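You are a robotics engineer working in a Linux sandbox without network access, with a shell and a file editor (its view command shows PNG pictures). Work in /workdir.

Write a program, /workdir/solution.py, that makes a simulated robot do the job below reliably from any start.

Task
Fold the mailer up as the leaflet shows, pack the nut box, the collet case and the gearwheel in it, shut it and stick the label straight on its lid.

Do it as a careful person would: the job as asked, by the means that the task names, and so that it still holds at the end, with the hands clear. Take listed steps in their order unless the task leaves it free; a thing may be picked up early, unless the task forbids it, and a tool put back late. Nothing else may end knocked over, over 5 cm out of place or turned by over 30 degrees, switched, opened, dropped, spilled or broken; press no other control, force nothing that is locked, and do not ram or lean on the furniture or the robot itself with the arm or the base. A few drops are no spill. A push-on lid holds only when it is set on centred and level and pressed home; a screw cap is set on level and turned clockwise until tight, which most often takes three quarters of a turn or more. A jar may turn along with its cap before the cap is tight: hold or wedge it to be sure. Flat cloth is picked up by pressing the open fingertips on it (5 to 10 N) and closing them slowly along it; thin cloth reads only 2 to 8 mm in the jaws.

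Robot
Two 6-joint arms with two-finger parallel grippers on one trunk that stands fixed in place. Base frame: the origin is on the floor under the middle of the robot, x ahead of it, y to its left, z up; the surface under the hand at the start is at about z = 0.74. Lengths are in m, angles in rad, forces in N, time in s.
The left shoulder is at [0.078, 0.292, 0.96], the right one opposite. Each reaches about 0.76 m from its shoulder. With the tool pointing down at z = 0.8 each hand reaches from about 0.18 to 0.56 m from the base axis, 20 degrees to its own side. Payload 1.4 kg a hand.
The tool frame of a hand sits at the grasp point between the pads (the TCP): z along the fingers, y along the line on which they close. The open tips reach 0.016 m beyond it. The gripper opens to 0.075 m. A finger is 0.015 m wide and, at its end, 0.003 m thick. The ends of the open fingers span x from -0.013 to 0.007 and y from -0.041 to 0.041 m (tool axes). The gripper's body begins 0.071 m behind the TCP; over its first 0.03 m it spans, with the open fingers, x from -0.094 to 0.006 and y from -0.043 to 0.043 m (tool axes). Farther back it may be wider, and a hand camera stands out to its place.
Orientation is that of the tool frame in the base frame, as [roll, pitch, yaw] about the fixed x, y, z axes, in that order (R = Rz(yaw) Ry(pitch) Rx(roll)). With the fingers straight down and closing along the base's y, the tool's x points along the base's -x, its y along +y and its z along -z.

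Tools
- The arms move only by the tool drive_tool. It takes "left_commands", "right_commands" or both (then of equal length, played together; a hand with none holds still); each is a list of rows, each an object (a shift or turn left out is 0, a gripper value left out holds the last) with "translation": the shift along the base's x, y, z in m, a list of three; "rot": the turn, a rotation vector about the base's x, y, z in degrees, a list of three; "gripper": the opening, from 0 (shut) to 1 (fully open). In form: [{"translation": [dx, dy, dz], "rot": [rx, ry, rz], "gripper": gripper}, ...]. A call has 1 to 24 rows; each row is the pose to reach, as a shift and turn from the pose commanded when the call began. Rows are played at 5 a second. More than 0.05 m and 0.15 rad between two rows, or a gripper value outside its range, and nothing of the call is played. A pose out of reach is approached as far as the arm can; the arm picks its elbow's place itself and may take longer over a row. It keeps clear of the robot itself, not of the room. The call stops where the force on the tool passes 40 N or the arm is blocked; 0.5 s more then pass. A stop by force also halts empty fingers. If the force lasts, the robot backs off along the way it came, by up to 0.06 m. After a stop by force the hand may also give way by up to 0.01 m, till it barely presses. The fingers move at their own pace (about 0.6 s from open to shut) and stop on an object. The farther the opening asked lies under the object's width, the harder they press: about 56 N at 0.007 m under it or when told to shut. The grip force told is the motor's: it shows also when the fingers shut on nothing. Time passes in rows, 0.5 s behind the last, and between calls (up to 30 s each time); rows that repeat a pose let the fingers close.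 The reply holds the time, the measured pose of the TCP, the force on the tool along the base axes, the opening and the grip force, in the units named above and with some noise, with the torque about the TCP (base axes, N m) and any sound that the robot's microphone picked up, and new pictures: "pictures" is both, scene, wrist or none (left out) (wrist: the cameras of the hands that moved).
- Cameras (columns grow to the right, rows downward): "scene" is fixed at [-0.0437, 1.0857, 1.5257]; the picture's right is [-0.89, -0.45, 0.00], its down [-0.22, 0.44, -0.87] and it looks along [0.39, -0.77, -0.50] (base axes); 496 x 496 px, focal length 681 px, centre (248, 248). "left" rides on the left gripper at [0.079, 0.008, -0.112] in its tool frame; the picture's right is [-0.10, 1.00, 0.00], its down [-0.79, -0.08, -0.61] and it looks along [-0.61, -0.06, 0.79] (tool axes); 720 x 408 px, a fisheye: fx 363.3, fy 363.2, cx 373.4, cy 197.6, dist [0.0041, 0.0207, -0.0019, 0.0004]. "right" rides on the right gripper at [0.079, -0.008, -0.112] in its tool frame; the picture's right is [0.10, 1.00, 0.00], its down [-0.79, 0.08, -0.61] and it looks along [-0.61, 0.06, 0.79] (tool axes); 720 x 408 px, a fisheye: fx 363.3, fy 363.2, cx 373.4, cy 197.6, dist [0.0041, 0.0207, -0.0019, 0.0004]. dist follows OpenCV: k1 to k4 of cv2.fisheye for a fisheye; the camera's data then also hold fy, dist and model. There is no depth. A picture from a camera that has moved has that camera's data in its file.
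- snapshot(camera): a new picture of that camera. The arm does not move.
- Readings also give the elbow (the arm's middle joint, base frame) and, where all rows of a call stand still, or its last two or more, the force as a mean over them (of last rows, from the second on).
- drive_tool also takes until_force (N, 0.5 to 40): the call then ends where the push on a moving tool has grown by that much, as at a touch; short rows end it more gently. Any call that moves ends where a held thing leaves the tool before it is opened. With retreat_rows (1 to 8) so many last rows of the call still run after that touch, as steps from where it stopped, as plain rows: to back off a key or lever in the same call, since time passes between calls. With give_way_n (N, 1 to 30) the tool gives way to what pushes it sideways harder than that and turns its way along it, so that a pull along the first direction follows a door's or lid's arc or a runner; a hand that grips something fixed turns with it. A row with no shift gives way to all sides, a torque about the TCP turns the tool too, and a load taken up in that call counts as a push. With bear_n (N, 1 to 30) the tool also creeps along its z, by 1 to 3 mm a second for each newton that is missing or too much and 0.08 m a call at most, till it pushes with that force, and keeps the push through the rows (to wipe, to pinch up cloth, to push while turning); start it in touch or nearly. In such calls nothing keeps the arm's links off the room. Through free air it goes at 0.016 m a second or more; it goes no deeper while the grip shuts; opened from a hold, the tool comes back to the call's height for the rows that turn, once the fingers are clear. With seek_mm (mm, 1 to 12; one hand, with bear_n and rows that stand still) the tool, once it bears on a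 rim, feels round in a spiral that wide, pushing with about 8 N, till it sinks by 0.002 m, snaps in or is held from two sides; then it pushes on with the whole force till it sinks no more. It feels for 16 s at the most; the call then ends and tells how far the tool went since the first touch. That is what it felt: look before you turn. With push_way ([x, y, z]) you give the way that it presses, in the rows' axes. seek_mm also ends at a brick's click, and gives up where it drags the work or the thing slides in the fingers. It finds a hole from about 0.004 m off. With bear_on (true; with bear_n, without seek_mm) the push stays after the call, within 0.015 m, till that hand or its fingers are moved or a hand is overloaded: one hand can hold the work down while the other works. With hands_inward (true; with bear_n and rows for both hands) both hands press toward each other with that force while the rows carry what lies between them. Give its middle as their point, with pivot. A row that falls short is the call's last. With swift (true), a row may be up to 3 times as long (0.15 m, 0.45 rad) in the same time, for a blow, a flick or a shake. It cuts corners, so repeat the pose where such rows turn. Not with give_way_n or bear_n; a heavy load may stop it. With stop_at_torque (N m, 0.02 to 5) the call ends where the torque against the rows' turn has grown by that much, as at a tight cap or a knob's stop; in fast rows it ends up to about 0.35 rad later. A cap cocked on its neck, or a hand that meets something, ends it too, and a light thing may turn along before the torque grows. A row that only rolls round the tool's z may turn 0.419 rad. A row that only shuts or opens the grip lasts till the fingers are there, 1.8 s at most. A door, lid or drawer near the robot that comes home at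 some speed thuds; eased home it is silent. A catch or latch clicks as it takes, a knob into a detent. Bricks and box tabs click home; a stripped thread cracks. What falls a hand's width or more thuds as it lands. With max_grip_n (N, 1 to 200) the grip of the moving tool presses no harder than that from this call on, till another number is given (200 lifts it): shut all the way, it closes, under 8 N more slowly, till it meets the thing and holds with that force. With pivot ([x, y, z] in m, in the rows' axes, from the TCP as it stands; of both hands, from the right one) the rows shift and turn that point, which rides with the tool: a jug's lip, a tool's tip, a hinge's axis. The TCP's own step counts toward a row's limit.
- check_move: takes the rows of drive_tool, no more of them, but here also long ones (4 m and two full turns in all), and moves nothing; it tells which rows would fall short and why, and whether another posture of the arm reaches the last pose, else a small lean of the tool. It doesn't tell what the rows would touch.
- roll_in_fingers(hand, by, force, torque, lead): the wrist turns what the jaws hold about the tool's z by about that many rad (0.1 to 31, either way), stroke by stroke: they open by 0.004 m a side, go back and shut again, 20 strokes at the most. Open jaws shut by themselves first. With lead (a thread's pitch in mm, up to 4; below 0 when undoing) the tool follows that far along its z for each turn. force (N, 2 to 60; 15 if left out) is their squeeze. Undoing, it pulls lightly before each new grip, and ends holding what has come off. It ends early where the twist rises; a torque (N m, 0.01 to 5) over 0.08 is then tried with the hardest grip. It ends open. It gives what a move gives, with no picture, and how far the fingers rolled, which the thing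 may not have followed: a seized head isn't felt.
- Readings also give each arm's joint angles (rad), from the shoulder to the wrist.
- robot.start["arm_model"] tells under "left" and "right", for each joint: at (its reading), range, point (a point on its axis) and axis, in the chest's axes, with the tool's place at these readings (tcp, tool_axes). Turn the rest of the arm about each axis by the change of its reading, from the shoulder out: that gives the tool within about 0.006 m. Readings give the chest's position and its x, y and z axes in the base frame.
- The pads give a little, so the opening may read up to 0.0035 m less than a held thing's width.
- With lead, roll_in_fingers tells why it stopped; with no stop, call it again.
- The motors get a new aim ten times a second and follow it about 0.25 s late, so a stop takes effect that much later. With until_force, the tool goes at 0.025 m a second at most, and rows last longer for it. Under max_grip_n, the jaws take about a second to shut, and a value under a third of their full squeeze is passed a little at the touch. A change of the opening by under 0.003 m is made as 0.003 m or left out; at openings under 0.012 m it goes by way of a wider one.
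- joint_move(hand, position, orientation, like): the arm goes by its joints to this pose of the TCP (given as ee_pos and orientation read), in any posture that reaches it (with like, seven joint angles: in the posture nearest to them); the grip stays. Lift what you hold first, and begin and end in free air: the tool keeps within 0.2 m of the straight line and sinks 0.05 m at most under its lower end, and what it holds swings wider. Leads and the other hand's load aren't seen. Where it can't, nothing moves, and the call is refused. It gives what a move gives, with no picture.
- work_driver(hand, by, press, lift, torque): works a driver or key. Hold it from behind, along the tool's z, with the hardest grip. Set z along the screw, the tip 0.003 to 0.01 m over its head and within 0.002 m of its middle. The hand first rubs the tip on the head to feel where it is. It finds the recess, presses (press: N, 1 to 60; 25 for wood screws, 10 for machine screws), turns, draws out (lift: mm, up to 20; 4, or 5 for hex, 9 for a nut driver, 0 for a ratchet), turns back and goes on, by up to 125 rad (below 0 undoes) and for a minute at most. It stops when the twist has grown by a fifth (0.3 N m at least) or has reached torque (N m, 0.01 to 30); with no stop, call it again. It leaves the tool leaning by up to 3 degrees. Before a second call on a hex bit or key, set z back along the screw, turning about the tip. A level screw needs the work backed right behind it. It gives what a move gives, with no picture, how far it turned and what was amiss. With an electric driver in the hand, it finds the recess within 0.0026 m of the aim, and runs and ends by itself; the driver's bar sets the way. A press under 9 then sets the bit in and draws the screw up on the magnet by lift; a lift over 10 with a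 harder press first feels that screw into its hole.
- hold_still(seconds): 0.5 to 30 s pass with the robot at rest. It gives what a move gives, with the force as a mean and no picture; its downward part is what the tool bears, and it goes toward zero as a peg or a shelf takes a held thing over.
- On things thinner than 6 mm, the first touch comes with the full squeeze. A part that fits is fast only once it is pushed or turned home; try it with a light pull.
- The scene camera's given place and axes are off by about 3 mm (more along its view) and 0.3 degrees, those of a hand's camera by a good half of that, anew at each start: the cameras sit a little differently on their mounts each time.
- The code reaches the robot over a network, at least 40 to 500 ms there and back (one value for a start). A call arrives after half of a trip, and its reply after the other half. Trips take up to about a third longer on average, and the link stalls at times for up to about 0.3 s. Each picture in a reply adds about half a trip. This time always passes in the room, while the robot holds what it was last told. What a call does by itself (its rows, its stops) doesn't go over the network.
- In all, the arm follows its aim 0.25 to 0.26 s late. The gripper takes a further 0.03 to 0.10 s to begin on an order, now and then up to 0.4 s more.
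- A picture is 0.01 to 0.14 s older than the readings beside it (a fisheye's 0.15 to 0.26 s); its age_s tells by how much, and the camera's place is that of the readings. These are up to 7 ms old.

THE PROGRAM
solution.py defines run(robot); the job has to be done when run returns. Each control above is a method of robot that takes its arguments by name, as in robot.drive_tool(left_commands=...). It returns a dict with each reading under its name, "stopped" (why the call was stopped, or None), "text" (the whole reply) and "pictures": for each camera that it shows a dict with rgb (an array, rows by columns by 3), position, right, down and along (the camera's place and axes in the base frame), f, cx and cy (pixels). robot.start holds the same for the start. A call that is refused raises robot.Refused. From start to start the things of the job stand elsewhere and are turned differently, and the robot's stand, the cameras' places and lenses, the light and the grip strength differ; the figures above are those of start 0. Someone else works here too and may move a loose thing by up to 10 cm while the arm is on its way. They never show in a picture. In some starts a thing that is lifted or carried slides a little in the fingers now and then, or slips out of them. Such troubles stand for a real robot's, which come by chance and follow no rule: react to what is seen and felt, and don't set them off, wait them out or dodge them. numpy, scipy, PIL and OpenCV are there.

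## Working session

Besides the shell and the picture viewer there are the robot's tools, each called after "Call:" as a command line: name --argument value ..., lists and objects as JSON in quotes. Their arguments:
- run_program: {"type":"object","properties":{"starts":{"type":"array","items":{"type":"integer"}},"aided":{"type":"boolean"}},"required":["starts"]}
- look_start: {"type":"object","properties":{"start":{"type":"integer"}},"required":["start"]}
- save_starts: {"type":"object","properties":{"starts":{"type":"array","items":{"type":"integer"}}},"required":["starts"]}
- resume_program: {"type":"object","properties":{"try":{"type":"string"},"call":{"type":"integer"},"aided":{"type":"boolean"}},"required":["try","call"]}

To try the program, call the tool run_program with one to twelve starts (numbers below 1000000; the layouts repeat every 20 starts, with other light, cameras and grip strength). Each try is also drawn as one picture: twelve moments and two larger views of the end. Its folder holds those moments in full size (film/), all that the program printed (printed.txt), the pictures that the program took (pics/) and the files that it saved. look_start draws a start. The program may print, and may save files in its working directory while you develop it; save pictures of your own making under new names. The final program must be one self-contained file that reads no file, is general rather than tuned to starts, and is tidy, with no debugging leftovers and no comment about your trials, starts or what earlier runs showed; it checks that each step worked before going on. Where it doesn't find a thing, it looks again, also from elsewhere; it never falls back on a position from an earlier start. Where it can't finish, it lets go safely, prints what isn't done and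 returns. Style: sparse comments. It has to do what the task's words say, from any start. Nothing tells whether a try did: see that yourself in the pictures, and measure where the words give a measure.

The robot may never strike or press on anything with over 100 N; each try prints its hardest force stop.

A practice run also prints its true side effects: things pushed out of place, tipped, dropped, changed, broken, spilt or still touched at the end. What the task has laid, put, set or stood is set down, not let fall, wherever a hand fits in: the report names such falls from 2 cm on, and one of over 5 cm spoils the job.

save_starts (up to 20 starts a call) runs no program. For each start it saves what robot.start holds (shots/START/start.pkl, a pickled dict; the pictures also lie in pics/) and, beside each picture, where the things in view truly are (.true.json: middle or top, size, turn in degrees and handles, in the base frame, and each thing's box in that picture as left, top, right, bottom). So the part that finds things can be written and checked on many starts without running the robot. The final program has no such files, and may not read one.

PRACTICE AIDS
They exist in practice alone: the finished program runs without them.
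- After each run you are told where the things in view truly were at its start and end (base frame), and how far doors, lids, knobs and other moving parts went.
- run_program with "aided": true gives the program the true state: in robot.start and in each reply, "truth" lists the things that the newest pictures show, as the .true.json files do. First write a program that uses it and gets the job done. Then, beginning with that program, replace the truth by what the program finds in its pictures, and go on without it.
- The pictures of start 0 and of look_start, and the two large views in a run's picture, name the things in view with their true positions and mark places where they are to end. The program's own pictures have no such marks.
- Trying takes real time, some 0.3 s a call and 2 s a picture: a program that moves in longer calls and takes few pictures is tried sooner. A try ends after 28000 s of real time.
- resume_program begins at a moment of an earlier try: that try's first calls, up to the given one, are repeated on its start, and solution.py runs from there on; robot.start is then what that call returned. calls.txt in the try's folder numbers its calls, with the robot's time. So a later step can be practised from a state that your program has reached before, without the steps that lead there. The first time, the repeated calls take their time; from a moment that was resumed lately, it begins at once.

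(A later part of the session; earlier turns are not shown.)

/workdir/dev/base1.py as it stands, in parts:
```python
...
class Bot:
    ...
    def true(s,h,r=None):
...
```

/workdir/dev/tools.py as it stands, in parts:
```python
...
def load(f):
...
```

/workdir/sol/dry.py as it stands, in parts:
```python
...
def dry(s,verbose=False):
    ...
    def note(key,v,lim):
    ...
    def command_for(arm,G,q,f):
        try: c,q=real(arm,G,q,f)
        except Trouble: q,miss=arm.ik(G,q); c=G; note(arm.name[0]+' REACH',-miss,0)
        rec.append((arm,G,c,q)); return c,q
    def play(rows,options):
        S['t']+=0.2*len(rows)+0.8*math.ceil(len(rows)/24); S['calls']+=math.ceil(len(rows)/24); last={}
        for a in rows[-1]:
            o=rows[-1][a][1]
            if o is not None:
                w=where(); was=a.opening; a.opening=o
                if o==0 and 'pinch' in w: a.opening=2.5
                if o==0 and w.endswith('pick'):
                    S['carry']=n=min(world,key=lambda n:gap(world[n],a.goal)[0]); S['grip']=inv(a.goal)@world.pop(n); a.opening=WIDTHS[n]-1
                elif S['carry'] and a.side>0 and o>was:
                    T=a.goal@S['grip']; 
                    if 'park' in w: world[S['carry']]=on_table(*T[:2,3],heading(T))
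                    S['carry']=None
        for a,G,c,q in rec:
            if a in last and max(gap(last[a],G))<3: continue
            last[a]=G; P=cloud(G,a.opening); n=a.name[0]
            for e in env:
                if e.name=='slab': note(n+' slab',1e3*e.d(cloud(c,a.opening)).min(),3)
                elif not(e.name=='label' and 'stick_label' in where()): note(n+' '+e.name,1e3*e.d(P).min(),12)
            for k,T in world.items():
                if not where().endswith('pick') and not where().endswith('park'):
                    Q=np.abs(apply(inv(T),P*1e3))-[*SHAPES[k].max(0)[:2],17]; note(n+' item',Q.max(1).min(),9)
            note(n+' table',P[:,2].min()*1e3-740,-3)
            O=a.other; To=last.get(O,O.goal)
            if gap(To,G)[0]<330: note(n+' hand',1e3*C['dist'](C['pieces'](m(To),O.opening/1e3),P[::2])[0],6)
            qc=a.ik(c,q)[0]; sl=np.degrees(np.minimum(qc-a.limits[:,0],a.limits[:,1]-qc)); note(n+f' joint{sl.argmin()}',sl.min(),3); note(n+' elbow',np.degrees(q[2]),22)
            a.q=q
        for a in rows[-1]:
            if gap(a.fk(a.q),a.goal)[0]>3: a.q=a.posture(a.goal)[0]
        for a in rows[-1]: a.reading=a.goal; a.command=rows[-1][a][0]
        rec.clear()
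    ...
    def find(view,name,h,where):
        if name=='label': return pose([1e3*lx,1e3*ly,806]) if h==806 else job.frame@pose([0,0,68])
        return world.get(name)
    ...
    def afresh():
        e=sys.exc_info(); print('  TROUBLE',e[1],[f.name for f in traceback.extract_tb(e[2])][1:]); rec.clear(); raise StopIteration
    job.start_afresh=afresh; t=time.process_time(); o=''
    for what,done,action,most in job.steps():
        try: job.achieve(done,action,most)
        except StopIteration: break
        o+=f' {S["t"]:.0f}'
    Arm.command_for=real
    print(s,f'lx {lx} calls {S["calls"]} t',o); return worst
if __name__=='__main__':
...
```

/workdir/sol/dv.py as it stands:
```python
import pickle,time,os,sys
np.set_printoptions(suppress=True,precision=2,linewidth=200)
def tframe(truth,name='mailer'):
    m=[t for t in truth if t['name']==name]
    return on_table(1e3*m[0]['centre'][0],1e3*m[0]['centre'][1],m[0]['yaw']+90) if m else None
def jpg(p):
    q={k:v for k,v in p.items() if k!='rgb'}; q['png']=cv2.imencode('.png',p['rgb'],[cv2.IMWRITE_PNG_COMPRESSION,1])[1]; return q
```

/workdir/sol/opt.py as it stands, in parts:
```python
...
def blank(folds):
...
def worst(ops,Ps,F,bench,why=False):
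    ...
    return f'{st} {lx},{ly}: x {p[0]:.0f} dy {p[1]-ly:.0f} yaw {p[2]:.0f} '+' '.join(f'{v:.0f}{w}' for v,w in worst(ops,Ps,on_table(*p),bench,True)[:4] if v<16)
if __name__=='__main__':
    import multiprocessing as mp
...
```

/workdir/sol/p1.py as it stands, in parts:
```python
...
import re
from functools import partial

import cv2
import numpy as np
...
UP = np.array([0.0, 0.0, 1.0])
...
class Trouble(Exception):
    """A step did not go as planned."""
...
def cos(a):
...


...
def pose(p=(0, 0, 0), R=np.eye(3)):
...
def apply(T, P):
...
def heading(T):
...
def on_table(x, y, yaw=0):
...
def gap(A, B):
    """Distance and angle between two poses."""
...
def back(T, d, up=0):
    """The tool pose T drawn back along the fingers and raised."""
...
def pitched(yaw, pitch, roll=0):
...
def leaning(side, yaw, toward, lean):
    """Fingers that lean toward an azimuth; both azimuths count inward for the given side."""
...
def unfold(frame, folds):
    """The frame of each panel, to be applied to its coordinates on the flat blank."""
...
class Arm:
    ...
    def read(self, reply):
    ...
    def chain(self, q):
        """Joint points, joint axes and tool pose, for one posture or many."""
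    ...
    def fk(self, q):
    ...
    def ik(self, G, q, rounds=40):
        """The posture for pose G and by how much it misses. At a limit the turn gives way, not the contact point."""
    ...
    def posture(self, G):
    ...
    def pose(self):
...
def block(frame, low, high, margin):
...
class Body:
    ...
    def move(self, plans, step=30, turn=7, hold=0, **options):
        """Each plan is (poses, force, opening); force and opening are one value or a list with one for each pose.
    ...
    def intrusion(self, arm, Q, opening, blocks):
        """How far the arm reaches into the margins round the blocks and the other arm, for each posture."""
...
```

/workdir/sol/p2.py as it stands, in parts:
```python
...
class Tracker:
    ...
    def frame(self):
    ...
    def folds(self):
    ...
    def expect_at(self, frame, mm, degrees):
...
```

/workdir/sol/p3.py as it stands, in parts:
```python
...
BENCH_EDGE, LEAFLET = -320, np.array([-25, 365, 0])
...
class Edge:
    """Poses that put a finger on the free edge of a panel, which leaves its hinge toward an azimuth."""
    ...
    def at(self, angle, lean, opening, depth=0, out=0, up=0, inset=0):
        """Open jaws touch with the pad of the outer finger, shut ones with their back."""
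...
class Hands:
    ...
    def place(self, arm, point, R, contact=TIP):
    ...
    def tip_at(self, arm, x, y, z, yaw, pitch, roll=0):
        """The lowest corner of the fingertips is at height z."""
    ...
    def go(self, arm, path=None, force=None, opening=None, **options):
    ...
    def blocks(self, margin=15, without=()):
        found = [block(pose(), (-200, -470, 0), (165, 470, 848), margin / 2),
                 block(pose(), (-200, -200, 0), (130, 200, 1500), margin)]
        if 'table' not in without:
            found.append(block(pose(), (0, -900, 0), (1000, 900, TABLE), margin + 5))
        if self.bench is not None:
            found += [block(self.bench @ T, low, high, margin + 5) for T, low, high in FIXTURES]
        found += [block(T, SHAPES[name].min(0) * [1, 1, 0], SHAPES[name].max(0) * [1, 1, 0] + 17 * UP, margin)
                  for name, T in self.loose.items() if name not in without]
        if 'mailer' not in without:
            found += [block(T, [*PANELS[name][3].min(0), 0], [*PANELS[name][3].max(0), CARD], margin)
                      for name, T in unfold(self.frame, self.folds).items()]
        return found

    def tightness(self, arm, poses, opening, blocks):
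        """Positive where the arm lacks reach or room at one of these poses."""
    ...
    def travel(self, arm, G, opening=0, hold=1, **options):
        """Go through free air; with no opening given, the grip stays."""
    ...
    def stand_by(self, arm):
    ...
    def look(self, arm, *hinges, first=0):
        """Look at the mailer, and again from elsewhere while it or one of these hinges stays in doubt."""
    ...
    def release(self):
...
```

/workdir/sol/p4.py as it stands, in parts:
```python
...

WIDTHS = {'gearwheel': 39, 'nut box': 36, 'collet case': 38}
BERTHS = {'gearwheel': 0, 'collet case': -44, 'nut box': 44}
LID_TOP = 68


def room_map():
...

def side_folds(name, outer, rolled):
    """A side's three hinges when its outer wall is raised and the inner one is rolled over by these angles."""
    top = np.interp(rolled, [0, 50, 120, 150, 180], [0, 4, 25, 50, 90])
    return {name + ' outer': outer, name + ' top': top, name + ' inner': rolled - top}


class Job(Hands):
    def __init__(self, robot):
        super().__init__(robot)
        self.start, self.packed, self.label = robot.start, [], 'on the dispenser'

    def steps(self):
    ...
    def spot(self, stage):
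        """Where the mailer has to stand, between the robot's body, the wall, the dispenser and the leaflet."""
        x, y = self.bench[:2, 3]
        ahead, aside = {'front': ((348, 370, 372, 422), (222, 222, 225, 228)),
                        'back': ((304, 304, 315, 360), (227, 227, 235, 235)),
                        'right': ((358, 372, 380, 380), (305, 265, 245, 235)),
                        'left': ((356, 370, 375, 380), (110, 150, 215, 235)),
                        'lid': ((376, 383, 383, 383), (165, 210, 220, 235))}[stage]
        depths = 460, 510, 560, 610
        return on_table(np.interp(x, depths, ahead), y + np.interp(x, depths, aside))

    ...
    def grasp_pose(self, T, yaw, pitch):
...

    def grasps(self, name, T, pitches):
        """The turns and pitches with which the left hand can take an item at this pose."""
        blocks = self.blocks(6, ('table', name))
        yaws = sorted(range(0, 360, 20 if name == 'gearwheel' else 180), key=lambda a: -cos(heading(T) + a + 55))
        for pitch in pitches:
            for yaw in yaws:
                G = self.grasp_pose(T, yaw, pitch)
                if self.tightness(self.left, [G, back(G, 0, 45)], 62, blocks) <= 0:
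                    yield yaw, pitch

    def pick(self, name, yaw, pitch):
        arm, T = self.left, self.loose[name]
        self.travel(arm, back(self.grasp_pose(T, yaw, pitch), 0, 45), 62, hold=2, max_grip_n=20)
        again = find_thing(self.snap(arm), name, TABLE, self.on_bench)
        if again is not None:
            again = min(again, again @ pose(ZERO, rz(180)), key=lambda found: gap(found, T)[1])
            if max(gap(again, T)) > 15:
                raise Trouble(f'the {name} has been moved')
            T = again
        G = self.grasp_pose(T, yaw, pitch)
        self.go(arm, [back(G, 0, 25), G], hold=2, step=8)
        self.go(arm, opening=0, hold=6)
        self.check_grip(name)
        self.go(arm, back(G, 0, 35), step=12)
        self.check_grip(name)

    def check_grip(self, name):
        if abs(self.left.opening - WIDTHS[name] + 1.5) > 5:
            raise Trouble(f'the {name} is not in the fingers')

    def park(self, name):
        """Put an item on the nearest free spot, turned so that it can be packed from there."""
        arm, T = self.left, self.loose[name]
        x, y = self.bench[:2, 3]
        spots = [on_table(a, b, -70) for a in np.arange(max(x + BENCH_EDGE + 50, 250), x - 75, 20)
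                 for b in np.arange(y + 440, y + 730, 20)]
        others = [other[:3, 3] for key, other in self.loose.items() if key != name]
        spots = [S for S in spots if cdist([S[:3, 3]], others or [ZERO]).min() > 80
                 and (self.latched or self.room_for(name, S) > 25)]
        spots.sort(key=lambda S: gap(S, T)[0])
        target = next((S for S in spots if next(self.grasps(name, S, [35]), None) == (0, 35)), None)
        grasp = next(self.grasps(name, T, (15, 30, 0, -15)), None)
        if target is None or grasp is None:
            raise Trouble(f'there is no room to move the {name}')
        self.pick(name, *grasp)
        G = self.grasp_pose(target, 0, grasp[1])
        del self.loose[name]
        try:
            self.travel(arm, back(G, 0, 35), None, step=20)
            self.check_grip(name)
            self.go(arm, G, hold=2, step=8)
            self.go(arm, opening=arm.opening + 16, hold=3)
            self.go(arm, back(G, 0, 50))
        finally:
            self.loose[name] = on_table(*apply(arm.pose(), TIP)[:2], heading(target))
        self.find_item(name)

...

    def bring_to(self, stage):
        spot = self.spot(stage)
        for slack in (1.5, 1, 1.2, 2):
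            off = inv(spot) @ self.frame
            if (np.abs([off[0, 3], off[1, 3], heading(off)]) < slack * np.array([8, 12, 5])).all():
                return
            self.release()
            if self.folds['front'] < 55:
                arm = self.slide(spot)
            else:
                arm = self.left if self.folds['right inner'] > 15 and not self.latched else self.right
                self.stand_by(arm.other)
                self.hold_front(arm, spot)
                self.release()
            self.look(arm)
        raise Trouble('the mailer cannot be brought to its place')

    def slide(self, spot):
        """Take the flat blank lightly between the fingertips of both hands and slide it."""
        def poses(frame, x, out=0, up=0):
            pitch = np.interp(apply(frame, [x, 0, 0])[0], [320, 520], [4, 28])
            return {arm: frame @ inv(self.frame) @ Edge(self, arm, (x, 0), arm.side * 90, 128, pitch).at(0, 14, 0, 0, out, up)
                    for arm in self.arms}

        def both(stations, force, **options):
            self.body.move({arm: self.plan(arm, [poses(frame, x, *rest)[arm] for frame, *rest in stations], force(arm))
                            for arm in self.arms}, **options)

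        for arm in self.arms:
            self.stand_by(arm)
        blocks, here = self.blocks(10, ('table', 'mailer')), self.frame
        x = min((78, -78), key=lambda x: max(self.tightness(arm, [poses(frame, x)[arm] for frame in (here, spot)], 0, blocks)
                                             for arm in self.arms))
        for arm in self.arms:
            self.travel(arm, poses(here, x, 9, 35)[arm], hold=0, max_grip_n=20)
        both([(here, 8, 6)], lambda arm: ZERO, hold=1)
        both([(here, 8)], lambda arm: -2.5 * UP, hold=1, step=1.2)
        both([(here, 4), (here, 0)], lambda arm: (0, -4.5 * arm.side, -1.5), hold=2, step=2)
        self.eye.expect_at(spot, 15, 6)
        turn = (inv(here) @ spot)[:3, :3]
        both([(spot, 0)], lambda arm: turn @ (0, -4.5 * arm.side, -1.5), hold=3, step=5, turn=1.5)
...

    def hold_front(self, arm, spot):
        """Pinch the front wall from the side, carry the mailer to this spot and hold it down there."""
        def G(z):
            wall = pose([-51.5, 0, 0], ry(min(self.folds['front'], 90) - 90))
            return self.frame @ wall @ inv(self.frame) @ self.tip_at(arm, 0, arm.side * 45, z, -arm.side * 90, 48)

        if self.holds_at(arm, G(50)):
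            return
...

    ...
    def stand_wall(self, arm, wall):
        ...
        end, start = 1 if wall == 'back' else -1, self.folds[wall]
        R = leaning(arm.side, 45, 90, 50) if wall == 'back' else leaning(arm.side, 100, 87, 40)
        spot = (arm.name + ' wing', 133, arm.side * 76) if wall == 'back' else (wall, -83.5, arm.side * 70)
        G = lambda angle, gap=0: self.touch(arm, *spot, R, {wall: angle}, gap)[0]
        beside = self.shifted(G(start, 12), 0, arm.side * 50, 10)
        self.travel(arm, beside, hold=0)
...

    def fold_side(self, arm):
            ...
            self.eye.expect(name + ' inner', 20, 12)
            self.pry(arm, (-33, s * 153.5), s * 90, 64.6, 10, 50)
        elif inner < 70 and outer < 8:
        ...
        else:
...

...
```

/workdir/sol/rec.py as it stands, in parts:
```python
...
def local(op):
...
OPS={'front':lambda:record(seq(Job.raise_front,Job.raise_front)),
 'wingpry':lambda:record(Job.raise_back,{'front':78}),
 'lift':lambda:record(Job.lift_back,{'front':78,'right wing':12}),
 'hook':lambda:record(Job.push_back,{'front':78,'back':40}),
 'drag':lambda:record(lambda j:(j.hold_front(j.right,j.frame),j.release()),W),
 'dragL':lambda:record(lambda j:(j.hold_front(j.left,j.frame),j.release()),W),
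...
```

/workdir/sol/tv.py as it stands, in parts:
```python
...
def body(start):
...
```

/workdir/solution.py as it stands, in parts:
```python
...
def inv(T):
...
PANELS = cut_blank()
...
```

```bash
cd /workdir/sol; sed -i 's/self.pry(arm, (-33, s \* 153.5), s \* 90, 64.6, 10, 50)/self.pry(arm, (-33, s * 153.5), s * 90, 64.6, 13, 50)/; s/(222, 222, 225, 228)/(222, 222, 222, 222)/' p4.py
cat > t20.py <<'E'
from opt import *
import re
src=open('p4.py').read()
for yaw,lean,bes in((45,50,50),(20,50,50),(20,50,35),(0,50,35),(20,40,35)):
    exec(src.replace("leaning(arm.side, 45, 90, 50)",f"leaning(arm.side, {yaw}, 90, {lean})").replace("arm.side * 50, 10)",f"arm.side * {bes}, 10)"))
    import rec; rec.Job=Job
    for n,dys in(('standlb',(110,130,150)),('standrb',(305,))):
        op=OPS[n]()
        for dy in dys: print(yaw,lean,bes,n,dy,[(round(v),w) for v,w in worst([(n,op)],[],on_table(356,-330+dy),pose([460,-330,0]),True)[:2]])
for n in('earlb','earlf','sidel','latchl'):
    op=OPS[n]()
    for dy in (110,130,150): print(n,dy,[(round(v),w) for v,w in worst([(n,op)],[blank({'front':89,'back':89,**LAT('right')})],on_table(356,-330+dy),pose([460,-330,0]),True)[:3]])
E
export OMP_NUM_THREADS=1 OPENBLAS_NUM_THREADS=1; python3 t20.py; time python3 dry.py $(seq 0 19)
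```

```text
45 50 50 standlb 110 [(3, 'standlb:llea@7/8'), (20, 'standlb:l4@0/8')]
45 50 50 standlb 130 [(3, 'standlb:llea@7/8'), (20, 'standlb:l4@4/8')]
45 50 50 standlb 150 [(0, 'standlb:llea@6/8'), (20, 'standlb:l4@4/8')]
45 50 50 standrb 305 [(20, 'standrb:r4@3/8'), (25, 'standrb:rlab@0/8')]
20 50 50 standlb 110 [(-10, 'standlb:llea@7/8'), (20, 'standlb:l4@0/8')]
20 50 50 standlb 130 [(-12, 'standlb:llea@6/8'), (20, 'standlb:l4@1/8')]
20 50 50 standlb 150 [(-15, 'standlb:llea@2/8'), (20, 'standlb:l4@4/8')]
20 50 50 standrb 305 [(20, 'standrb:r4@3/8'), (48, 'standrb:rpos@0/8')]
20 50 35 standlb 110 [(-10, 'standlb:llea@7/8'), (20, 'standlb:l2@1/8')]
20 50 35 standlb 130 [(-12, 'standlb:llea@6/8'), (20, 'standlb:l2@2/8')]
20 50 35 standlb 150 [(-15, 'standlb:llea@2/8'), (20, 'standlb:l4@4/8')]
20 50 35 standrb 305 [(20, 'standrb:r4@3/8'), (51, 'standrb:rlab@0/8')]
0 50 35 standlb 110 [(-9, 'standlb:llea@7/9'), (20, 'standlb:l4@7/9')]
0 50 35 standlb 130 [(-11, 'standlb:llea@6/9'), (20, 'standlb:l4@2/9')]
0 50 35 standlb 150 [(-14, 'standlb:llea@0/9'), (20, 'standlb:l4@5/9')]
0 50 35 standrb 305 [(20, 'standrb:r4@3/9'), (57, 'standrb:rpos@8/9')]
20 40 35 standlb 110 [(10, 'standlb:llea@6/8'), (20, 'standlb:l2@6/8')]
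20 40 35 standlb 130 [(1, 'standlb:llea@7/8'), (20, 'standlb:l2@5/8')]
20 40 35 standlb 150 [(-2, 'standlb:llea@6/8'), (20, 'standlb:l2@7/8')]
20 40 35 standrb 305 [(20, 'standrb:r3@0/8'), (67, 'standrb:rlab@6/8')]
earlb 110 [(8, 'Blab'), (15, 'earlb:rS@7/29'), (15, 'earlb:llea@9/29')]
earlb 130 [(4, 'earlb:llea@10/29'), (10, 'Blab'), (14, 'earlb:rS@7/29')]
earlb 150 [(4, 'earlb:llea@10/29'), (13, 'earlb:rS@7/29'), (18, 'Blab')]
earlf 110 [(8, 'Blab'), (15, 'earlf:rS@7/22'), (17, 'earlf:rlab@4/22')]
earlf 130 [(10, 'Blab'), (14, 'earlf:rS@7/22'), (17, 'earlf:rlab@4/22')]
earlf 150 [(13, 'earlf:rS@7/22'), (17, 'earlf:rlab@4/22'), (18, 'Blab')]
sidel 110 [(8, 'Blab'), (15, 'sidel:rS@7/67'), (17, 'sidel:rlab@4/67')]
sidel 130 [(10, 'Blab'), (14, 'sidel:rS@7/67'), (17, 'sidel:rlab@4/67')]
sidel 150 [(13, 'sidel:rS@7/67'), (17, 'sidel:rlab@4/67'), (18, 'Blab')]
latchl 110 [(8, 'Blab'), (20, 'latchl:l3@4/28'), (28, 'latchl:lS@2/28')]
latchl 130 [(10, 'Blab'), (20, 'latchl:l4@24/28'), (28, 'latchl:lS@20/28')]
latchl 150 [(18, 'Blab'), (20, 'latchl:l4@24/28'), (27, 'latchl:lS@20/28')]
  TROUBLE the mailer cannot be made out ['fold_ear', 'look']
0 lx 0.61 calls 272 t  39 39 123 345 446 483 722
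  TROUBLE there is no room to move the gearwheel ['clear_bench', 'park']
2 lx 0.46 calls 30 t  32
  TROUBLE the mailer cannot be made out ['fold_ear', 'look']
3 lx 0.51 calls 305 t  19 48 179 398 506 545 798
4 lx 0.51 calls 822 t  17 74 199 419 519 556 792 901 960 1228 1338 1393 1442 1499 1571 1652 1740 2326
  TROUBLE the mailer cannot be made out ['fold_ear', 'look']
9 lx 0.56 calls 306 t  22 51 187 409 508 545 785
  TROUBLE the mailer cannot be made out ['fold_ear', 'hold_for', 'bring_to', 'look']
10 lx 0.46 calls 166 t  16 49 207 463
  TROUBLE the mailer cannot be made out ['fold_ear', 'look']
11 lx 0.56 calls 326 t  43 124 258 472 570 606 843
  TROUBLE the mailer cannot be made out ['fold_ear', 'look']
14 lx 0.61 calls 291 t  20 50 175 399 499 537 777
  TROUBLE there is no room to move the nut box ['clear_bench', 'park']
15 lx 0.51 calls 27 t  24
  TROUBLE the mailer cannot be made out ['fold_ear', 'look']
16 lx 0.61 calls 300 t  45 74 197 421 521 558 798
  TROUBLE the mailer cannot be made out ['fold_ear', 'look']
19 lx 0.56 calls 310 t  52 80 215 429 527 563 799
1 lx 0.51 calls 844 t  25 101 232 453 552 590 826 934 993 1265 1375 1433 1493 1549 1621 1703 1790 2374
  TROUBLE there is no room to move the gearwheel ['clear_bench', 'park']
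5 lx 0.46 calls 9 t  16
  TROUBLE the mailer cannot be made out ['fold_ear', 'look']
6 lx 0.61 calls 299 t  48 77 202 426 526 564 796
  TROUBLE there is no room to move the gearwheel ['clear_bench', 'park']
7 lx 0.46 calls 22 t  13
8 lx 0.51 calls 837 t  19 85 212 432 532 569 805 913 972 1240 1351 1410 1460 1517 1589 1671 1758 2346
  TROUBLE the mailer cannot be made out ['raise_back', 'bring_to', 'look']
12 lx 0.51 calls 78 t  17 47 186
13 lx 0.56 calls 614 t  28 28 144 352 452 488 713 810 864 1122 1193 1240 1306 1363 1431 1516 1602 1743
  TROUBLE there is no room to move the collet case ['clear_bench', 'park']
17 lx 0.46 calls 24 t  23
18 lx 0.51 calls 827 t  27 56 193 414 513 551 787 897 956 1228 1334 1392 1449 1506 1577 1659 1747 2334
clear_bench.look_at.travel l joint3 2:0 8:0
clear_bench.park.pick l joint5 11:2
clear_bench.park.pick l slab 1:-1
clear_bench.park.travel l joint3 4:3
clear_bench.pick.travel l joint5 11:2
fold_ear r joint5 1:0 4:0 8:0 11:0 13:0 18:0 19:0
fold_ear r label 1:10 3:10 4:10 8:10 18:10
fold_ear.bring_to.hold_front r joint2 1:2 4:2 8:2 18:2
fold_ear.bring_to.release r joint5 1:2 4:2 8:2 18:2
fold_ear.hold_front.pinch r joint2 1:2 4:2 8:2 18:2
fold_ear.look.travel l joint3 1:1 4:0 8:1 13:0 18:1
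fold_ear.look.travel l slab 4:1
fold_ear.press.travel l joint3 1:0 4:0 8:0 18:0
fold_ear.stand_by.travel l joint3 3:0
fold_ear.travel r joint5 0:2 1:0 4:0 6:2 8:0 11:0 13:0 14:2 16:2 18:0 19:0
fold_ear.travel.tolerant r excess 0:-8 6:-8 14:-7 16:-7
fold_side.look.travel l joint3 1:0 4:0 8:0 13:0 18:0
fold_side.pry.travel l joint3 1:1 4:1 8:1 13:0 18:1
fold_side.roll_over.travel l joint3 4:1 8:1 13:1
fold_side.stand_wall r joint5 13:1
fold_side.stand_wall.travel r joint3 3:0 13:0
fold_side.stand_wall.travel r joint5 13:0
fold_side.swing l table 1:-4 4:-4 8:-4 13:-4 18:-4
fold_side.swing r table 0:-4 1:-4 3:-4 4:-4 6:-4 8:-4 9:-4 11:-4 13:-4 14:-4 16:-4 18:-4 19:-4
fold_side.swing.travel l joint3 1:1 4:1 8:1 13:1 18:1
fold_side.travel.tolerant l excess 1:-8 4:-8 8:-8 13:-8 18:-8
fold_wing.fold_in.travel r joint3 13:0
fold_wing.hold_front.travel r joint5 13:1
fold_wing.look.travel l joint3 1:0 4:0 8:0 18:0
pack.look.travel l joint3 1:0 4:0 8:0 13:0 18:0
pack.pick.travel l slab 1:2 4:2
pack.travel l joint3 1:1 4:1
pack.travel.tolerant l excess 1:-7 4:-7 8:-7 13:-6 18:-7
raise_back.bring_to.hold_front r joint2 1:2 4:2 8:2 18:2
raise_back.bring_to.release r joint2 1:2 3:3 4:2 8:2 18:2
raise_back.hold_front.travel r joint2 10:1
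raise_back.hold_front.travel r joint3 10:0 12:1
raise_back.lift_back r disp 10:9
raise_back.lift_back r joint3 0:0 1:0 3:0 4:0 6:0 8:0 9:0 11:0 13:0 14:0 16:0 18:0 19:0
raise_back.lift_back.pinch r disp 10:9
raise_back.look.travel r joint2 0:0 6:0 14:0 16:0
raise_back.look.travel r joint3 0:0 1:0 3:0 4:0 6:0 8:0 9:0 10:0 11:0 13:0 14:0 16:0 18:0 19:0
raise_back.pry r disp 10:9
raise_back.push_back r joint2 0:0 6:0 14:0 16:0
raise_back.push_back r joint3 0:3 6:3 14:3 16:3
raise_back.push_back.travel r joint2 0:0 6:0 14:0 16:0
raise_front.bring_to.slide l leaflet 1:-7 10:-30 12:-7 18:2
raise_front.bring_to.slide l slab 8:-3
raise_front.bring_to.slide r label 1:-0 10:-2 12:-0 13:4 18:5
raise_front.bring_to.slide r post 1:9 10:5 12:9 18:9
raise_front.bring_to.slide r slab 10:-2
raise_front.pry.travel r hand 10:-3 12:-5
raise_front.pry.travel r joint3 0:0
raise_front.slide.travel l leaflet 1:9 10:-3 12:12
raise_front.stand_by.travel l joint3 3:0 4:0 8:0 9:0 11:0 19:0
raise_front.stand_by.travel l leaflet 10:-6
shut_lid l hand 1:-2 4:-2 8:-2 13:-2 18:-2
shut_lid r hand 1:-2 4:-2 8:-2 13:-2 18:-2
stick_label r joint3 13:0
stick_label.look.travel l joint3 1:0 4:0 8:0 18:0
stick_label.look_at.travel l joint2 13:0
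stick_label.stand_by.travel l joint3 4:0 8:0 18:0
stick_label.travel r joint3 1:0 4:0 8:0 13:0 18:0
survey.stand_by.travel l joint3 0:0 1:0 6:2 10:2 11:0 14:0 16:2 17:0
survey.stand_by.travel r joint3 10:2 12:2
survey.travel l joint3 19:0
survey.travel r joint3 0:0 1:0 4:3 7:2 8:3 9:2 15:0
real	2m57.293s
user	5m13.159s
sys	0m5.930s
```

```bash
cd /workdir/sol; cat > t21.py <<'E'
from rec import *
j=Job(R); j.frame=on_table(375,-65); j.bench=on_table(560,-280); j.folds={'front':89,'back':89,**LAT('right')}
r,l=j.right,j.left
r.q=r.posture(j.place(r,[-24,-80,68],pitched(0,41),RAIL))[0]; r.opening=8; l.opening=0
for x,y,z,yaw,pitch in STANDS:
    for dx,dz in ((0, 0), (-30, 20), (30, 20), (0, 50)):
        G=j.tip_at(l,x+dx,y,z+dz,-yaw,pitch); q,m=l.posture(G)
        print((x,y,z,yaw,pitch),dx,dz,np.degrees(q).round(),round(m,1),[round(j.body.intrusion(l,q,0,[b])[0]) for b in j.blocks()[:9]])
E
python3 t21.py
```

```text
(-50, 130, 170, 0, 10) 0 0 [41. 18. 95. 60. 96. 40.] 0.0 [-102, 32, -102, -102, -102, -102, -102, -102, -102]
(-50, 130, 170, 0, 10) -30 20 [44. 13. 97. 63. 97. 44.] 0.0 [-98, 34, -98, -98, -98, -98, -98, -98, -98]
(-50, 130, 170, 0, 10) 30 20 [38. 23. 84. 66. 96. 37.] 0.0 [-114, 16, -114, -114, -114, -114, -114, -114, -114]
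(-50, 130, 170, 0, 10) 0 50 [41. 17. 84. 71. 96. 40.] 0.0 [-111, 32, -111, -111, -111, -111, -111, -111, -111]
(-20, 170, 170, 65, 20) 0 0 [ 31.  10. 106.  48.  79. -32.] 0.0 [-132, 9, -132, -132, -132, -132, -132, -132, -132]
(-20, 170, 170, 65, 20) -30 20 [ 34.   4. 108.  51.  80. -29.] 0.0 [-127, 14, -127, -127, -127, -127, -127, -127, -127]
(-20, 170, 170, 65, 20) 30 20 [ 29.  15.  95.  54.  78. -34.] 0.0 [-149, 9, -149, -149, -149, -149, -149, -149, -149]
(-20, 170, 170, 65, 20) 0 50 [ 31.   9.  96.  59.  79. -32.] 0.0 [-146, 7, -146, -146, -146, -146, -146, -146, -146]
(-30, 60, 250, 0, 0) 0 0 [43. 33. 55. 83. 89. 43.] 4.4 [-80, -6, -80, -80, -80, -80, -80, -80, -80]
(-30, 60, 250, 0, 0) -30 20 [45. 27. 60. 83. 89. 46.] 4.9 [-77, 17, -77, -77, -77, -77, -77, -77, -77]
(-30, 60, 250, 0, 0) 30 20 [40. 35. 48. 83. 89. 41.] 7.1 [-99, -16, -99, -99, -99, -99, -99, -99, -99]
(-30, 60, 250, 0, 0) 0 50 [43. 28. 53. 83. 89. 44.] 8.4 [-98, 11, -98, -98, -98, -98, -98, -98, -98]
(-90, 150, 130, 35, 15) 0 0 [ 44.   6. 119.  40.  92.   9.] 0.0 [-93, 29, -93, -93, -93, -93, -93, -93, -93]
(-90, 150, 130, 35, 15) -30 20 [ 48.   1. 120.  45.  93.  13.] 0.0 [-88, 48, -91, -91, -91, -91, -91, -91, -91]
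(-90, 150, 130, 35, 15) 30 20 [ 40.  10. 110.  45.  91.   5.] 0.0 [-102, 20, -102, -102, -102, -102, -102, -102, -102]
(-90, 150, 130, 35, 15) 0 50 [ 44.   4. 110.  52.  92.   9.] 0.0 [-101, 35, -101, -101, -101, -101, -101, -101, -101]
```

```bash
cd /workdir/sol; head -5 ../runs/096_start0/calls.txt; ls ../runs/096_start0 ../runs/096_start0/pics | head -20; cat ../dev/mk; cat ../dev/cp.py | head -30; python3 - <<'E'
import json
for s in range(20):
    T={t['name']:t for c in('scene','left','right') for t in json.load(open(f'/workdir/shots/{s}/pics/000_{c}.true.json'))['things']}
    lx,ly=T['label']['centre'][:2]
    print(s,round(lx*1e3),round(ly*1e3),'blank',round(T['mailer']['centre'][0]*1e3),round((T['mailer']['centre'][1]-ly)*1e3),round(T['mailer']['yaw']+90),[(round(T[n]['centre'][0]*1e3),round((T[n]['centre'][1]-ly)*1e3),round(T[n]['yaw'])) for n in('gearwheel','nut box','collet case')])
E
```

```text
#!/bin/bash
# mk [cp.pkl] files...
cd /workdir/dev
if [[ $1 == *.pkl ]]; then python3 -c "
import pickle,base64;print('import pickle,base64\nCP=pickle.loads(base64.b64decode(%r))'%base64.b64encode(open('$1','rb').read()))" > cp.py; shift; else echo > cp.py; fi
cat kin.py cam.py flat.py arm.py box.py base1.py ops.py ops2.py ops3.py ops4.py ops5.py ops6.py cp.py "$@" > ../solution.py; python3 -m py_compile ../solution.py

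0 610 -280 blank 420 213 -2 [(479, 532, -157), (379, 534, 179), (407, 655, -47)]
1 510 -330 blank 350 209 -8 [(278, 484, -135), (367, 532, -23), (317, 688, 49)]
2 460 -380 blank 296 177 30 [(255, 478, 174), (288, 567, -130), (292, 690, -179)]
3 510 -280 blank 411 223 2 [(333, 679, -42), (427, 498, 173), (338, 600, -30)]
4 510 -330 blank 375 194 -4 [(280, 379, -99), (405, 528, -26), (358, 724, -111)]
5 460 -180 blank 337 224 2 [(373, 571, 47), (216, 512, 170), (333, 648, 109)]
6 610 -280 blank 452 255 -9 [(388, 559, 157), (472, 617, 110), (377, 475, -77)]
7 460 -230 blank 360 195 3 [(241, 423, -93), (326, 510, -58), (344, 696, -45)]
8 510 -330 blank 376 189 9 [(311, 527, -37), (440, 497, -107), (338, 708, -127)]
9 560 -280 blank 380 194 6 [(304, 499, -131), (446, 564, 22), (367, 657, -94)]
10 460 -230 blank 282 245 -26 [(379, 608, 174), (240, 715, -72), (284, 511, -121)]
11 560 -330 blank 410 234 -7 [(320, 418, -29), (317, 522, -30), (416, 688, 88)]
12 510 -180 blank 334 198 -20 [(412, 563, -169), (424, 655, 154), (298, 499, -47)]
13 560 -380 blank 369 198 17 [(428, 691, -2), (381, 607, -13), (452, 524, 104)]
14 610 -280 blank 400 191 -18 [(397, 683, 139), (391, 483, 142), (435, 566, 78)]
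15 510 -330 blank 332 204 9 [(347, 659, 159), (331, 463, 179), (261, 508, 99)]
16 610 -280 blank 442 218 -21 [(429, 668, 144), (468, 561, -126), (407, 442, 119)]
17 460 -330 blank 286 247 0 [(310, 511, -172), (355, 648, -62), (208, 472, -105)]
18 510 -330 blank 308 199 20 [(289, 586, -105), (366, 538, -102), (431, 612, -81)]
19 560 -330 blank 408 205 -3 [(328, 657, 47), (470, 559, -7), (368, 516, -90)]head: cannot open '../runs/096_start0/calls.txt' for reading: No such file or directory
ls: cannot access '../runs/096_start0': No such file or directory
ls: cannot access '../runs/096_start0/pics': No such file or directory
```

```bash
cd /workdir/sol; cat > t22.py <<'E'
from opt import *
def toblank(op,folds,arm):
    T=unfold(pose(),folds); w=(99,'')
    for n,G,f,tq,c,o,new in op:
        if n!=arm: continue
        L=local(o); P=apply(G,L[L[:,2]<-25])
        for k in PANELS:
            Q=apply(inv(T[k]),P); near=Q[np.abs(Q[:,2]-1.5)<25]
            for p in near[::1]: w=min(w,(math.hypot(max(0,-cv2.pointPolygonTest(PANELS[k][3],(float(p[0]),float(p[1])),True)),p[2]-1.5)-1.5,k))
    return round(w[0]),w[1]
if __name__=='__main__':
  src=open('p4.py').read()
  for yaw,tow,lean,px,py in((45,90,50,133,76),(20,90,40,133,76),(20,90,30,150,90),(0,90,30,150,90),(20,75,30,150,100),(0,90,20,165,100),(20,90,20,165,110),(20,90,20,190,65)):
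    exec(src.replace("leaning(arm.side, 45, 90, 50)",f"leaning(arm.side, {yaw}, {tow}, {lean})").replace("133, arm.side * 76",f"{px}, arm.side * {py}").replace("arm.name + ' wing', 190","'lid', 190"))
    import rec; rec.Job=Job
    op=OPS['standlb']()
    print(yaw,tow,lean,px,py,toblank(op[2:5],{**W,'back':88,**E('left')},'left'),[[(round(v),w) for v,w in worst([('',op)],[],on_table(356,-330+dy),pose([460,-330,0]),True)[:1]] for dy in(110,130)])
E
export OMP_NUM_THREADS=1 OPENBLAS_NUM_THREADS=1; python3 t22.py; ls ../runs | tail -3;  ls ../runs/$(ls ../runs | tail -1);  head -5 ../runs/$(ls ../runs | tail -1)/calls.txt | cut -c1-200
```

```text
45 90 50 133 76 (-1, 'left wing') [[(3, ':llea@7/8')], [(3, ':llea@7/8')]]
20 90 40 133 76 (-1, 'left wing') [[(1, ':llea@7/8')], [(0, ':llea@1/8')]]
20 90 30 150 90 (0, 'left wing') [[(16, ':l2@2/10')], [(14, ':llea@8/10')]]
0 90 30 150 90 (-1, 'left wing') [[(20, ':l2@5/8')], [(7, ':llea@0/8')]]
20 75 30 150 100 (0, 'left wing') [[(20, ':l2@3/10')], [(16, ':llea@0/10')]]
0 90 20 165 100 (6, 'left wing') [[(11, ':l2@2/8')], [(9, ':llea@0/8')]]
20 90 20 165 110 (10, 'left wing') [[(10, ':l2@2/8')], [(14, ':l2@5/8')]]
20 90 20 190 65 (-1, 'flap') [[(-2, ':l2@2/10')], [(2, ':l2@7/10')]]
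096_start14
096_start3
096_start9
arm.pkl
calls.txt
film
film.png
pics
printed.txt
solution.py
1 5.4 s drive_tool
2 8.4 s drive_tool
3 14.0 s drive_tool
4 18.3 s drive_tool
5 18.4 s snapshot
```

```bash
cd /workdir/sol; python3 - <<'E'
s=open('p4.py').read()
s=s.replace("leaning(arm.side, 45, 90, 50)","leaning(arm.side, 5, 90, 30)").replace("133, arm.side * 76","148, arm.side * 88")
a=s.index("    def bring_to(self"); b=s.index("    def hold_front(self")
s=s[:a]+'''    def bring_to(self, stage):
        spot = self.spot(stage)
        low, high = ((-4, -45, -12), (60, 45, 12)) if stage == 'front' else ((-8, -12, -5), (8, 12, 5))
        for slack in (1.3, 1, 1, 1.3, 2):
            off = inv(spot) @ self.frame
            off = np.array([off[0, 3], off[1, 3], heading(off)]) / slack
            if (low < off).all() and (off < high).all():
                return
            self.release()
            if self.folds['front'] < 55:
                arm = self.slide(spot @ pose([6, 0, 0]))
            else:
                arm = self.left if self.folds['right inner'] > 15 and not self.latched else self.right
                self.stand_by(arm.other)
                self.hold_front(arm, spot)
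                self.release()
            self.look(arm)
        raise Trouble('the mailer cannot be brought to its place')

    def slide(self, spot):
        """Take the flat blank lightly between the fingertips of both hands and slide it."""
        def G(arm, frame, point, out=0, up=0):
            pitch = np.interp(apply(frame, point)[0], [280, 520], [0, 26])
            edge = Edge(self, arm, (point[0], 0), arm.side * 90, abs(point[1]), pitch)
            return frame @ inv(self.frame) @ edge.at(0, 10, 0, 0, out, up)

        def both(stations, squeeze, down, **options):
            line = stations[-1][0][:3, :3] @ (points[self.right] - points[self.left])
            self.body.move({arm: ([G(arm, frame, points[arm], *rest) for frame, *rest in stations],
                                  arm.side * squeeze * line / np.linalg.norm(line) - down * UP, None)
                            for arm in self.arms}, **options)

        for arm in self.arms:
            self.stand_by(arm)
        blocks, here = self.blocks(8, ('table', 'mailer')), self.frame
        rated = [[(self.tightness(arm, [G(arm, frame, point, 8) for frame in (here, spot)], 0, blocks)
                   + max(0, self.bench[0, 3] + BENCH_EDGE + 20 - apply(here, point)[0]), point)
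                  for point in np.array(SLIDE_POINTS) * [1, arm.side, 1]] for arm in self.arms]
        pairs = [(max(a, b, 0) + abs(p[0] - q[0]) / 20 + (p[1] - q[1]) / 100, p, q) for a, p in rated[0] for b, q in rated[1]
                 if abs(p[0] - q[0]) < 0.35 * (p[1] - q[1])]
        points = dict(zip(self.arms, min(pairs, key=lambda pair: pair[0])[1:]))
        for arm in self.arms:
            self.travel(arm, G(arm, here, points[arm], 9, 35), hold=0, max_grip_n=20)
        both([(here, 8, 6)], 0, 0, hold=1)
        both([(here, 8)], 0, 2.5, hold=1, step=1.2)
        both([(here, 4), (here, 0)], 4.5, 1.5, hold=2, step=2)
        self.eye.expect_at(spot, 15, 6)
        both([(spot, 0)], 4.5, 1.5, hold=3, step=5, turn=1.5)
        both([(spot, 0)], 0, 0, hold=2)
        both([(spot, 8, 4), (spot, 12, 40)], 0, 0, step=10)
        self.frame = spot
        self.stand_by(self.left)
        return self.right

'''+s[b:]
s=s.replace("LID_TOP = 68\n","LID_TOP = 68\nSLIDE_POINTS = [(x, 128, 0) for x in (-85, -68, 68, 85)] + [(x, 218, 0) for x in (-30, 30)]\n")
s=s.replace('''    def grasps(self, name, T, pitches):
        """The turns and pitches with which the left hand can take an item at this pose."""
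        blocks = self.blocks(6, ('table', name))
        yaws = sorted(range(0, 360, 20 if name == 'gearwheel' else 180), key=lambda a: -cos(heading(T) + a + 55))
        for pitch in pitches:
            for yaw in yaws:
                G = self.grasp_pose(T, yaw, pitch)
                if self.tightness(self.left, [G, back(G, 0, 45)], 62, blocks) <= 0:
                    yield yaw, pitch
''','''    def can_grasp(self, name, T, yaw, pitch):
        G = self.grasp_pose(T, yaw, pitch)
        return self.tightness(self.left, [G, back(G, 0, 45)], jaws(name, yaw)[1], self.blocks(6, ('table', name))) <= 0

    def grasps(self, name, T, pitches, yaws=(0, 180)):
        """The turns and pitches with which the left hand can take an item at this pose."""
        yaws = sorted(range(0, 360, 20) if name == 'gearwheel' else yaws, key=lambda a: -cos(heading(T) + a + 55))
        return ((yaw, pitch) for pitch in pitches for yaw in yaws if self.can_grasp(name, T, yaw, pitch))
''')
s=s.replace('''WIDTHS = {'gearwheel': 39, 'nut box': 36, 'collet case': 38}
''','''SIZES = {'gearwheel': (39, 39), 'nut box': (56, 36), 'collet case': (60, 38)}
''')
s=s.replace('''def side_folds(''','''def jaws(name, yaw):
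    """The width of an item between the fingers, and the opening with which they come down."""
    width = SIZES[name][yaw % 180 == 0]
    return width, min(width + 24, 75)


def side_folds(''')
s=s.replace("0, 45), 62, hold=2, max_grip_n=20)","0, 45), jaws(name, yaw)[1], hold=2, max_grip_n=20)")
s=s.replace('''        self.go(arm, opening=0, hold=6)
        self.check_grip(name)''','''        self.go(arm, opening=0, hold=6)
        self.width = jaws(name, yaw)[0]
        self.check_grip(name)''').replace("WIDTHS[name] + 1.5","self.width + 1.5")
s=s.replace("robot.start, [], 'on the dispenser'","robot.start, [], 'on the dispenser'\n        self.width = 0")
s=s.replace('''        target = next((S for S in spots if next(self.grasps(name, S, [35]), None) == (0, 35)), None)
        grasp = next(self.grasps(name, T, (15, 30, 0, -15)), None)
        if target is None or grasp is None:
            raise Trouble(f'there is no room to move the {name}')
        self.pick(name, *grasp)
        G = self.grasp_pose(target, 0, grasp[1])
''','''        pitches = 15, 0, 30, -15
        yaw, pitch = next(chain(self.grasps(name, T, pitches), self.grasps(name, T, pitches, (90, 270)), [(None, 0)]))
        turn = 0 if yaw is None or name == 'gearwheel' else yaw % 180
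        target = next((S for S in spots if self.can_grasp(name, S, 0, 35) and self.can_grasp(name, S, turn, pitch)), None)
        if target is None or yaw is None:
            raise Trouble(f'there is no room to move the {name} {yaw} {len(spots)}')
        self.pick(name, yaw, pitch)
        G = self.grasp_pose(target, turn, pitch)
''')
s=s.replace("(110, 150, 215, 235)","(112, 150, 215, 235)")
open('p4.py','w').write(s)
s=open('p1.py').read()
s=s.replace("from functools import partial\n","from functools import partial\nfrom itertools import chain\n")
open('p1.py','w').write(s)
s=open('p3.py').read()
s=s.replace('''        found = [block(pose(), (-200, -470, 0), (165, 470, 848), margin / 2),
                 block(pose(), (-200, -200, 0), (130, 200, 1500), margin)]
''','''        found = [block(pose(), (-200, -470, 0), (165, 470, 848), margin / 2)]
        found += [block(pose(arm.points[0] * [1, 1, 0]), (-60, -60, 0), (60, 60, 1020), margin) for arm in self.arms]
''')
open('p3.py','w').write(s)
s=open('dry.py').read()
s=s.replace("WIDTHS[n]-1","jaws(n,sys._getframe(3).f_locals['yaw'])[0]-1")
s=s.replace("qc=a.ik(c,q)[0]; sl=np.degrees(np.minimum(qc-a.limits[:,0],a.limits[:,1]-qc)); note(n+f' joint{sl.argmin()}',sl.min(),3); note(n+' elbow',np.degrees(q[2]),22)","sl=np.minimum(q-a.limits[:,0],a.limits[:,1]-q); note(n+f' dev{sl.argmin()}',-gap(a.fk(q),G)[1],-5)")
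s=s.replace("rec.append((arm,G,c,q))","rec.append((arm,arm.fk(q),c,q,G))").replace("for a,G,c,q in rec:","for a,G,c,q,G0 in rec:").replace("gap(a.fk(q),G)[1],-5","gap(G0,G)[1],-5")
s=s.replace("            if gap(a.fk(a.q),a.goal)[0]>3: a.q=a.posture(a.goal)[0]\n","            a.q=[e for e in rec if e[0] is a][-1][3]\n").replace("a.reading=a.goal; a.command","a.reading=a.fk(a.q); a.command")
s=s.replace("print(s,f'lx","print(s,S.get('parks',''),f'lx").replace("                    if 'park' in w: world","                    if 'park' in w: S['parks']=S.get('parks','')+w[0]\n                    if 'park' in w: world").replace("note(n+' table',P[:,2].min()*1e3-740,-3)","note(n+' table',P[:,2].min()*1e3-740,-5)")
s=s.replace("if name=='label': return pose([1e3*lx,1e3*ly,806]) if h==806 else job.frame@pose([0,0,68])","if name=='label': return pose([1e3*lx,1e3*ly,806]) if h==806 else job.frame@pose([0,0,68])")
s=s.replace("    print(s,S","    if verbose: return job\n    print(s,S").replace("'t',o)","'t',o.split()[-1:])").replace("""t',o); return""","""t',o.split()[-1],end='; ',flush=True); return""")
open('dry.py','w').write(s)
E
export OMP_NUM_THREADS=1 OPENBLAS_NUM_THREADS=1; time python3 dry.py $(seq 0 19)
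```

```text
0  lx 0.61 calls 579 t 1597; 1 cc lx 0.51 calls 649 t 1794; 2 ccp lx 0.46 calls 672 t 1839; 3 c lx 0.51 calls 620 t 1708; 4 c lx 0.51 calls 620 t 1721; 5 cp lx 0.46 calls 648 t 1788; 6 c lx 0.61 calls 595 t 1639; 7 cc lx 0.46 calls 636 t 1759; 8 cc lx 0.51 calls 631 t 1738; 9 c lx 0.56 calls 608 t 1663; 10 c lx 0.46 calls 641 t 1781; 11 cc lx 0.56 calls 620 t 1689; 12 c lx 0.51 calls 634 t 1750; 13  lx 0.56 calls 612 t 1685; 14 c lx 0.61 calls 608 t 1679; 15 cc lx 0.51 calls 651 t 1805; 16 c lx 0.61 calls 606 t 1668; 17 cc lx 0.46 calls 657 t 1830; 18 c lx 0.51 calls 636 t 1761; 19 c lx 0.56 calls 608 t 1662; clear_bench.pick.travel l leaflet 8:12
fold_ear l item 0:7 14:6
fold_ear r dev5 11:-6 13:-16 19:-6
fold_ear r label 1:10 3:10 4:10 8:10 12:10 15:10 18:10
fold_ear.bring_to.hold_front r dev5 2:-9
fold_ear.bring_to.release r dev5 2:-14 17:-6
fold_ear.look.travel r dev5 2:-8
fold_ear.travel r dev5 11:-7 19:-7
fold_side.pry r label 2:7 5:7 7:7 10:7 17:7
fold_side.swing r label 2:10 5:10 7:10 10:10 17:10
fold_wing.fold_in.travel r dev3 2:-6
pack l dev2 2:-8
pack.bring_to.hold_front r dev5 2:-10
pack.hold_front.pinch r dev5 2:-9
pack.travel l slab 5:2
raise_back.lift_back r dev3 2:-9 13:-9
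raise_back.lift_back r disp 2:9 5:9 7:9 10:9 17:9
raise_back.lift_back.pinch r disp 2:9 5:9 7:9 10:9 17:9
raise_back.pry r disp 2:9 5:9 7:9 10:9 17:9
raise_front.bring_to.slide l leaflet 2:0 10:12 12:-0 17:0 18:4
raise_front.bring_to.slide l slab 2:-0 5:2 15:1
raise_front.bring_to.slide r label 2:1 10:-0 12:2 13:10 17:2 18:9
raise_front.bring_to.slide r post 2:9 10:7 12:12 17:9
raise_front.bring_to.slide r slab 1:2
shut_lid l hand 0:-2 1:-2 2:-2 3:-2 4:-2 5:-2 6:-2 7:-2 8:-2 9:-2 10:-2 11:-2 12:-2 13:-2 14:-2 15:-2 16:-2 17:-2 18:-2 19:-2
shut_lid r hand 0:-2 1:-2 2:-2 3:-2 4:-2 5:-2 6:-2 7:-2 8:-2 9:-2 10:-2 11:-2 12:-2 13:-2 14:-2 15:-2 16:-2 17:-2 18:-2 19:-2
stick_label.press_lid l dev2 2:-6
stick_label.travel r dev3 13:-5
real	3m5.688s
user	5m57.649s
sys	0m3.056s
```

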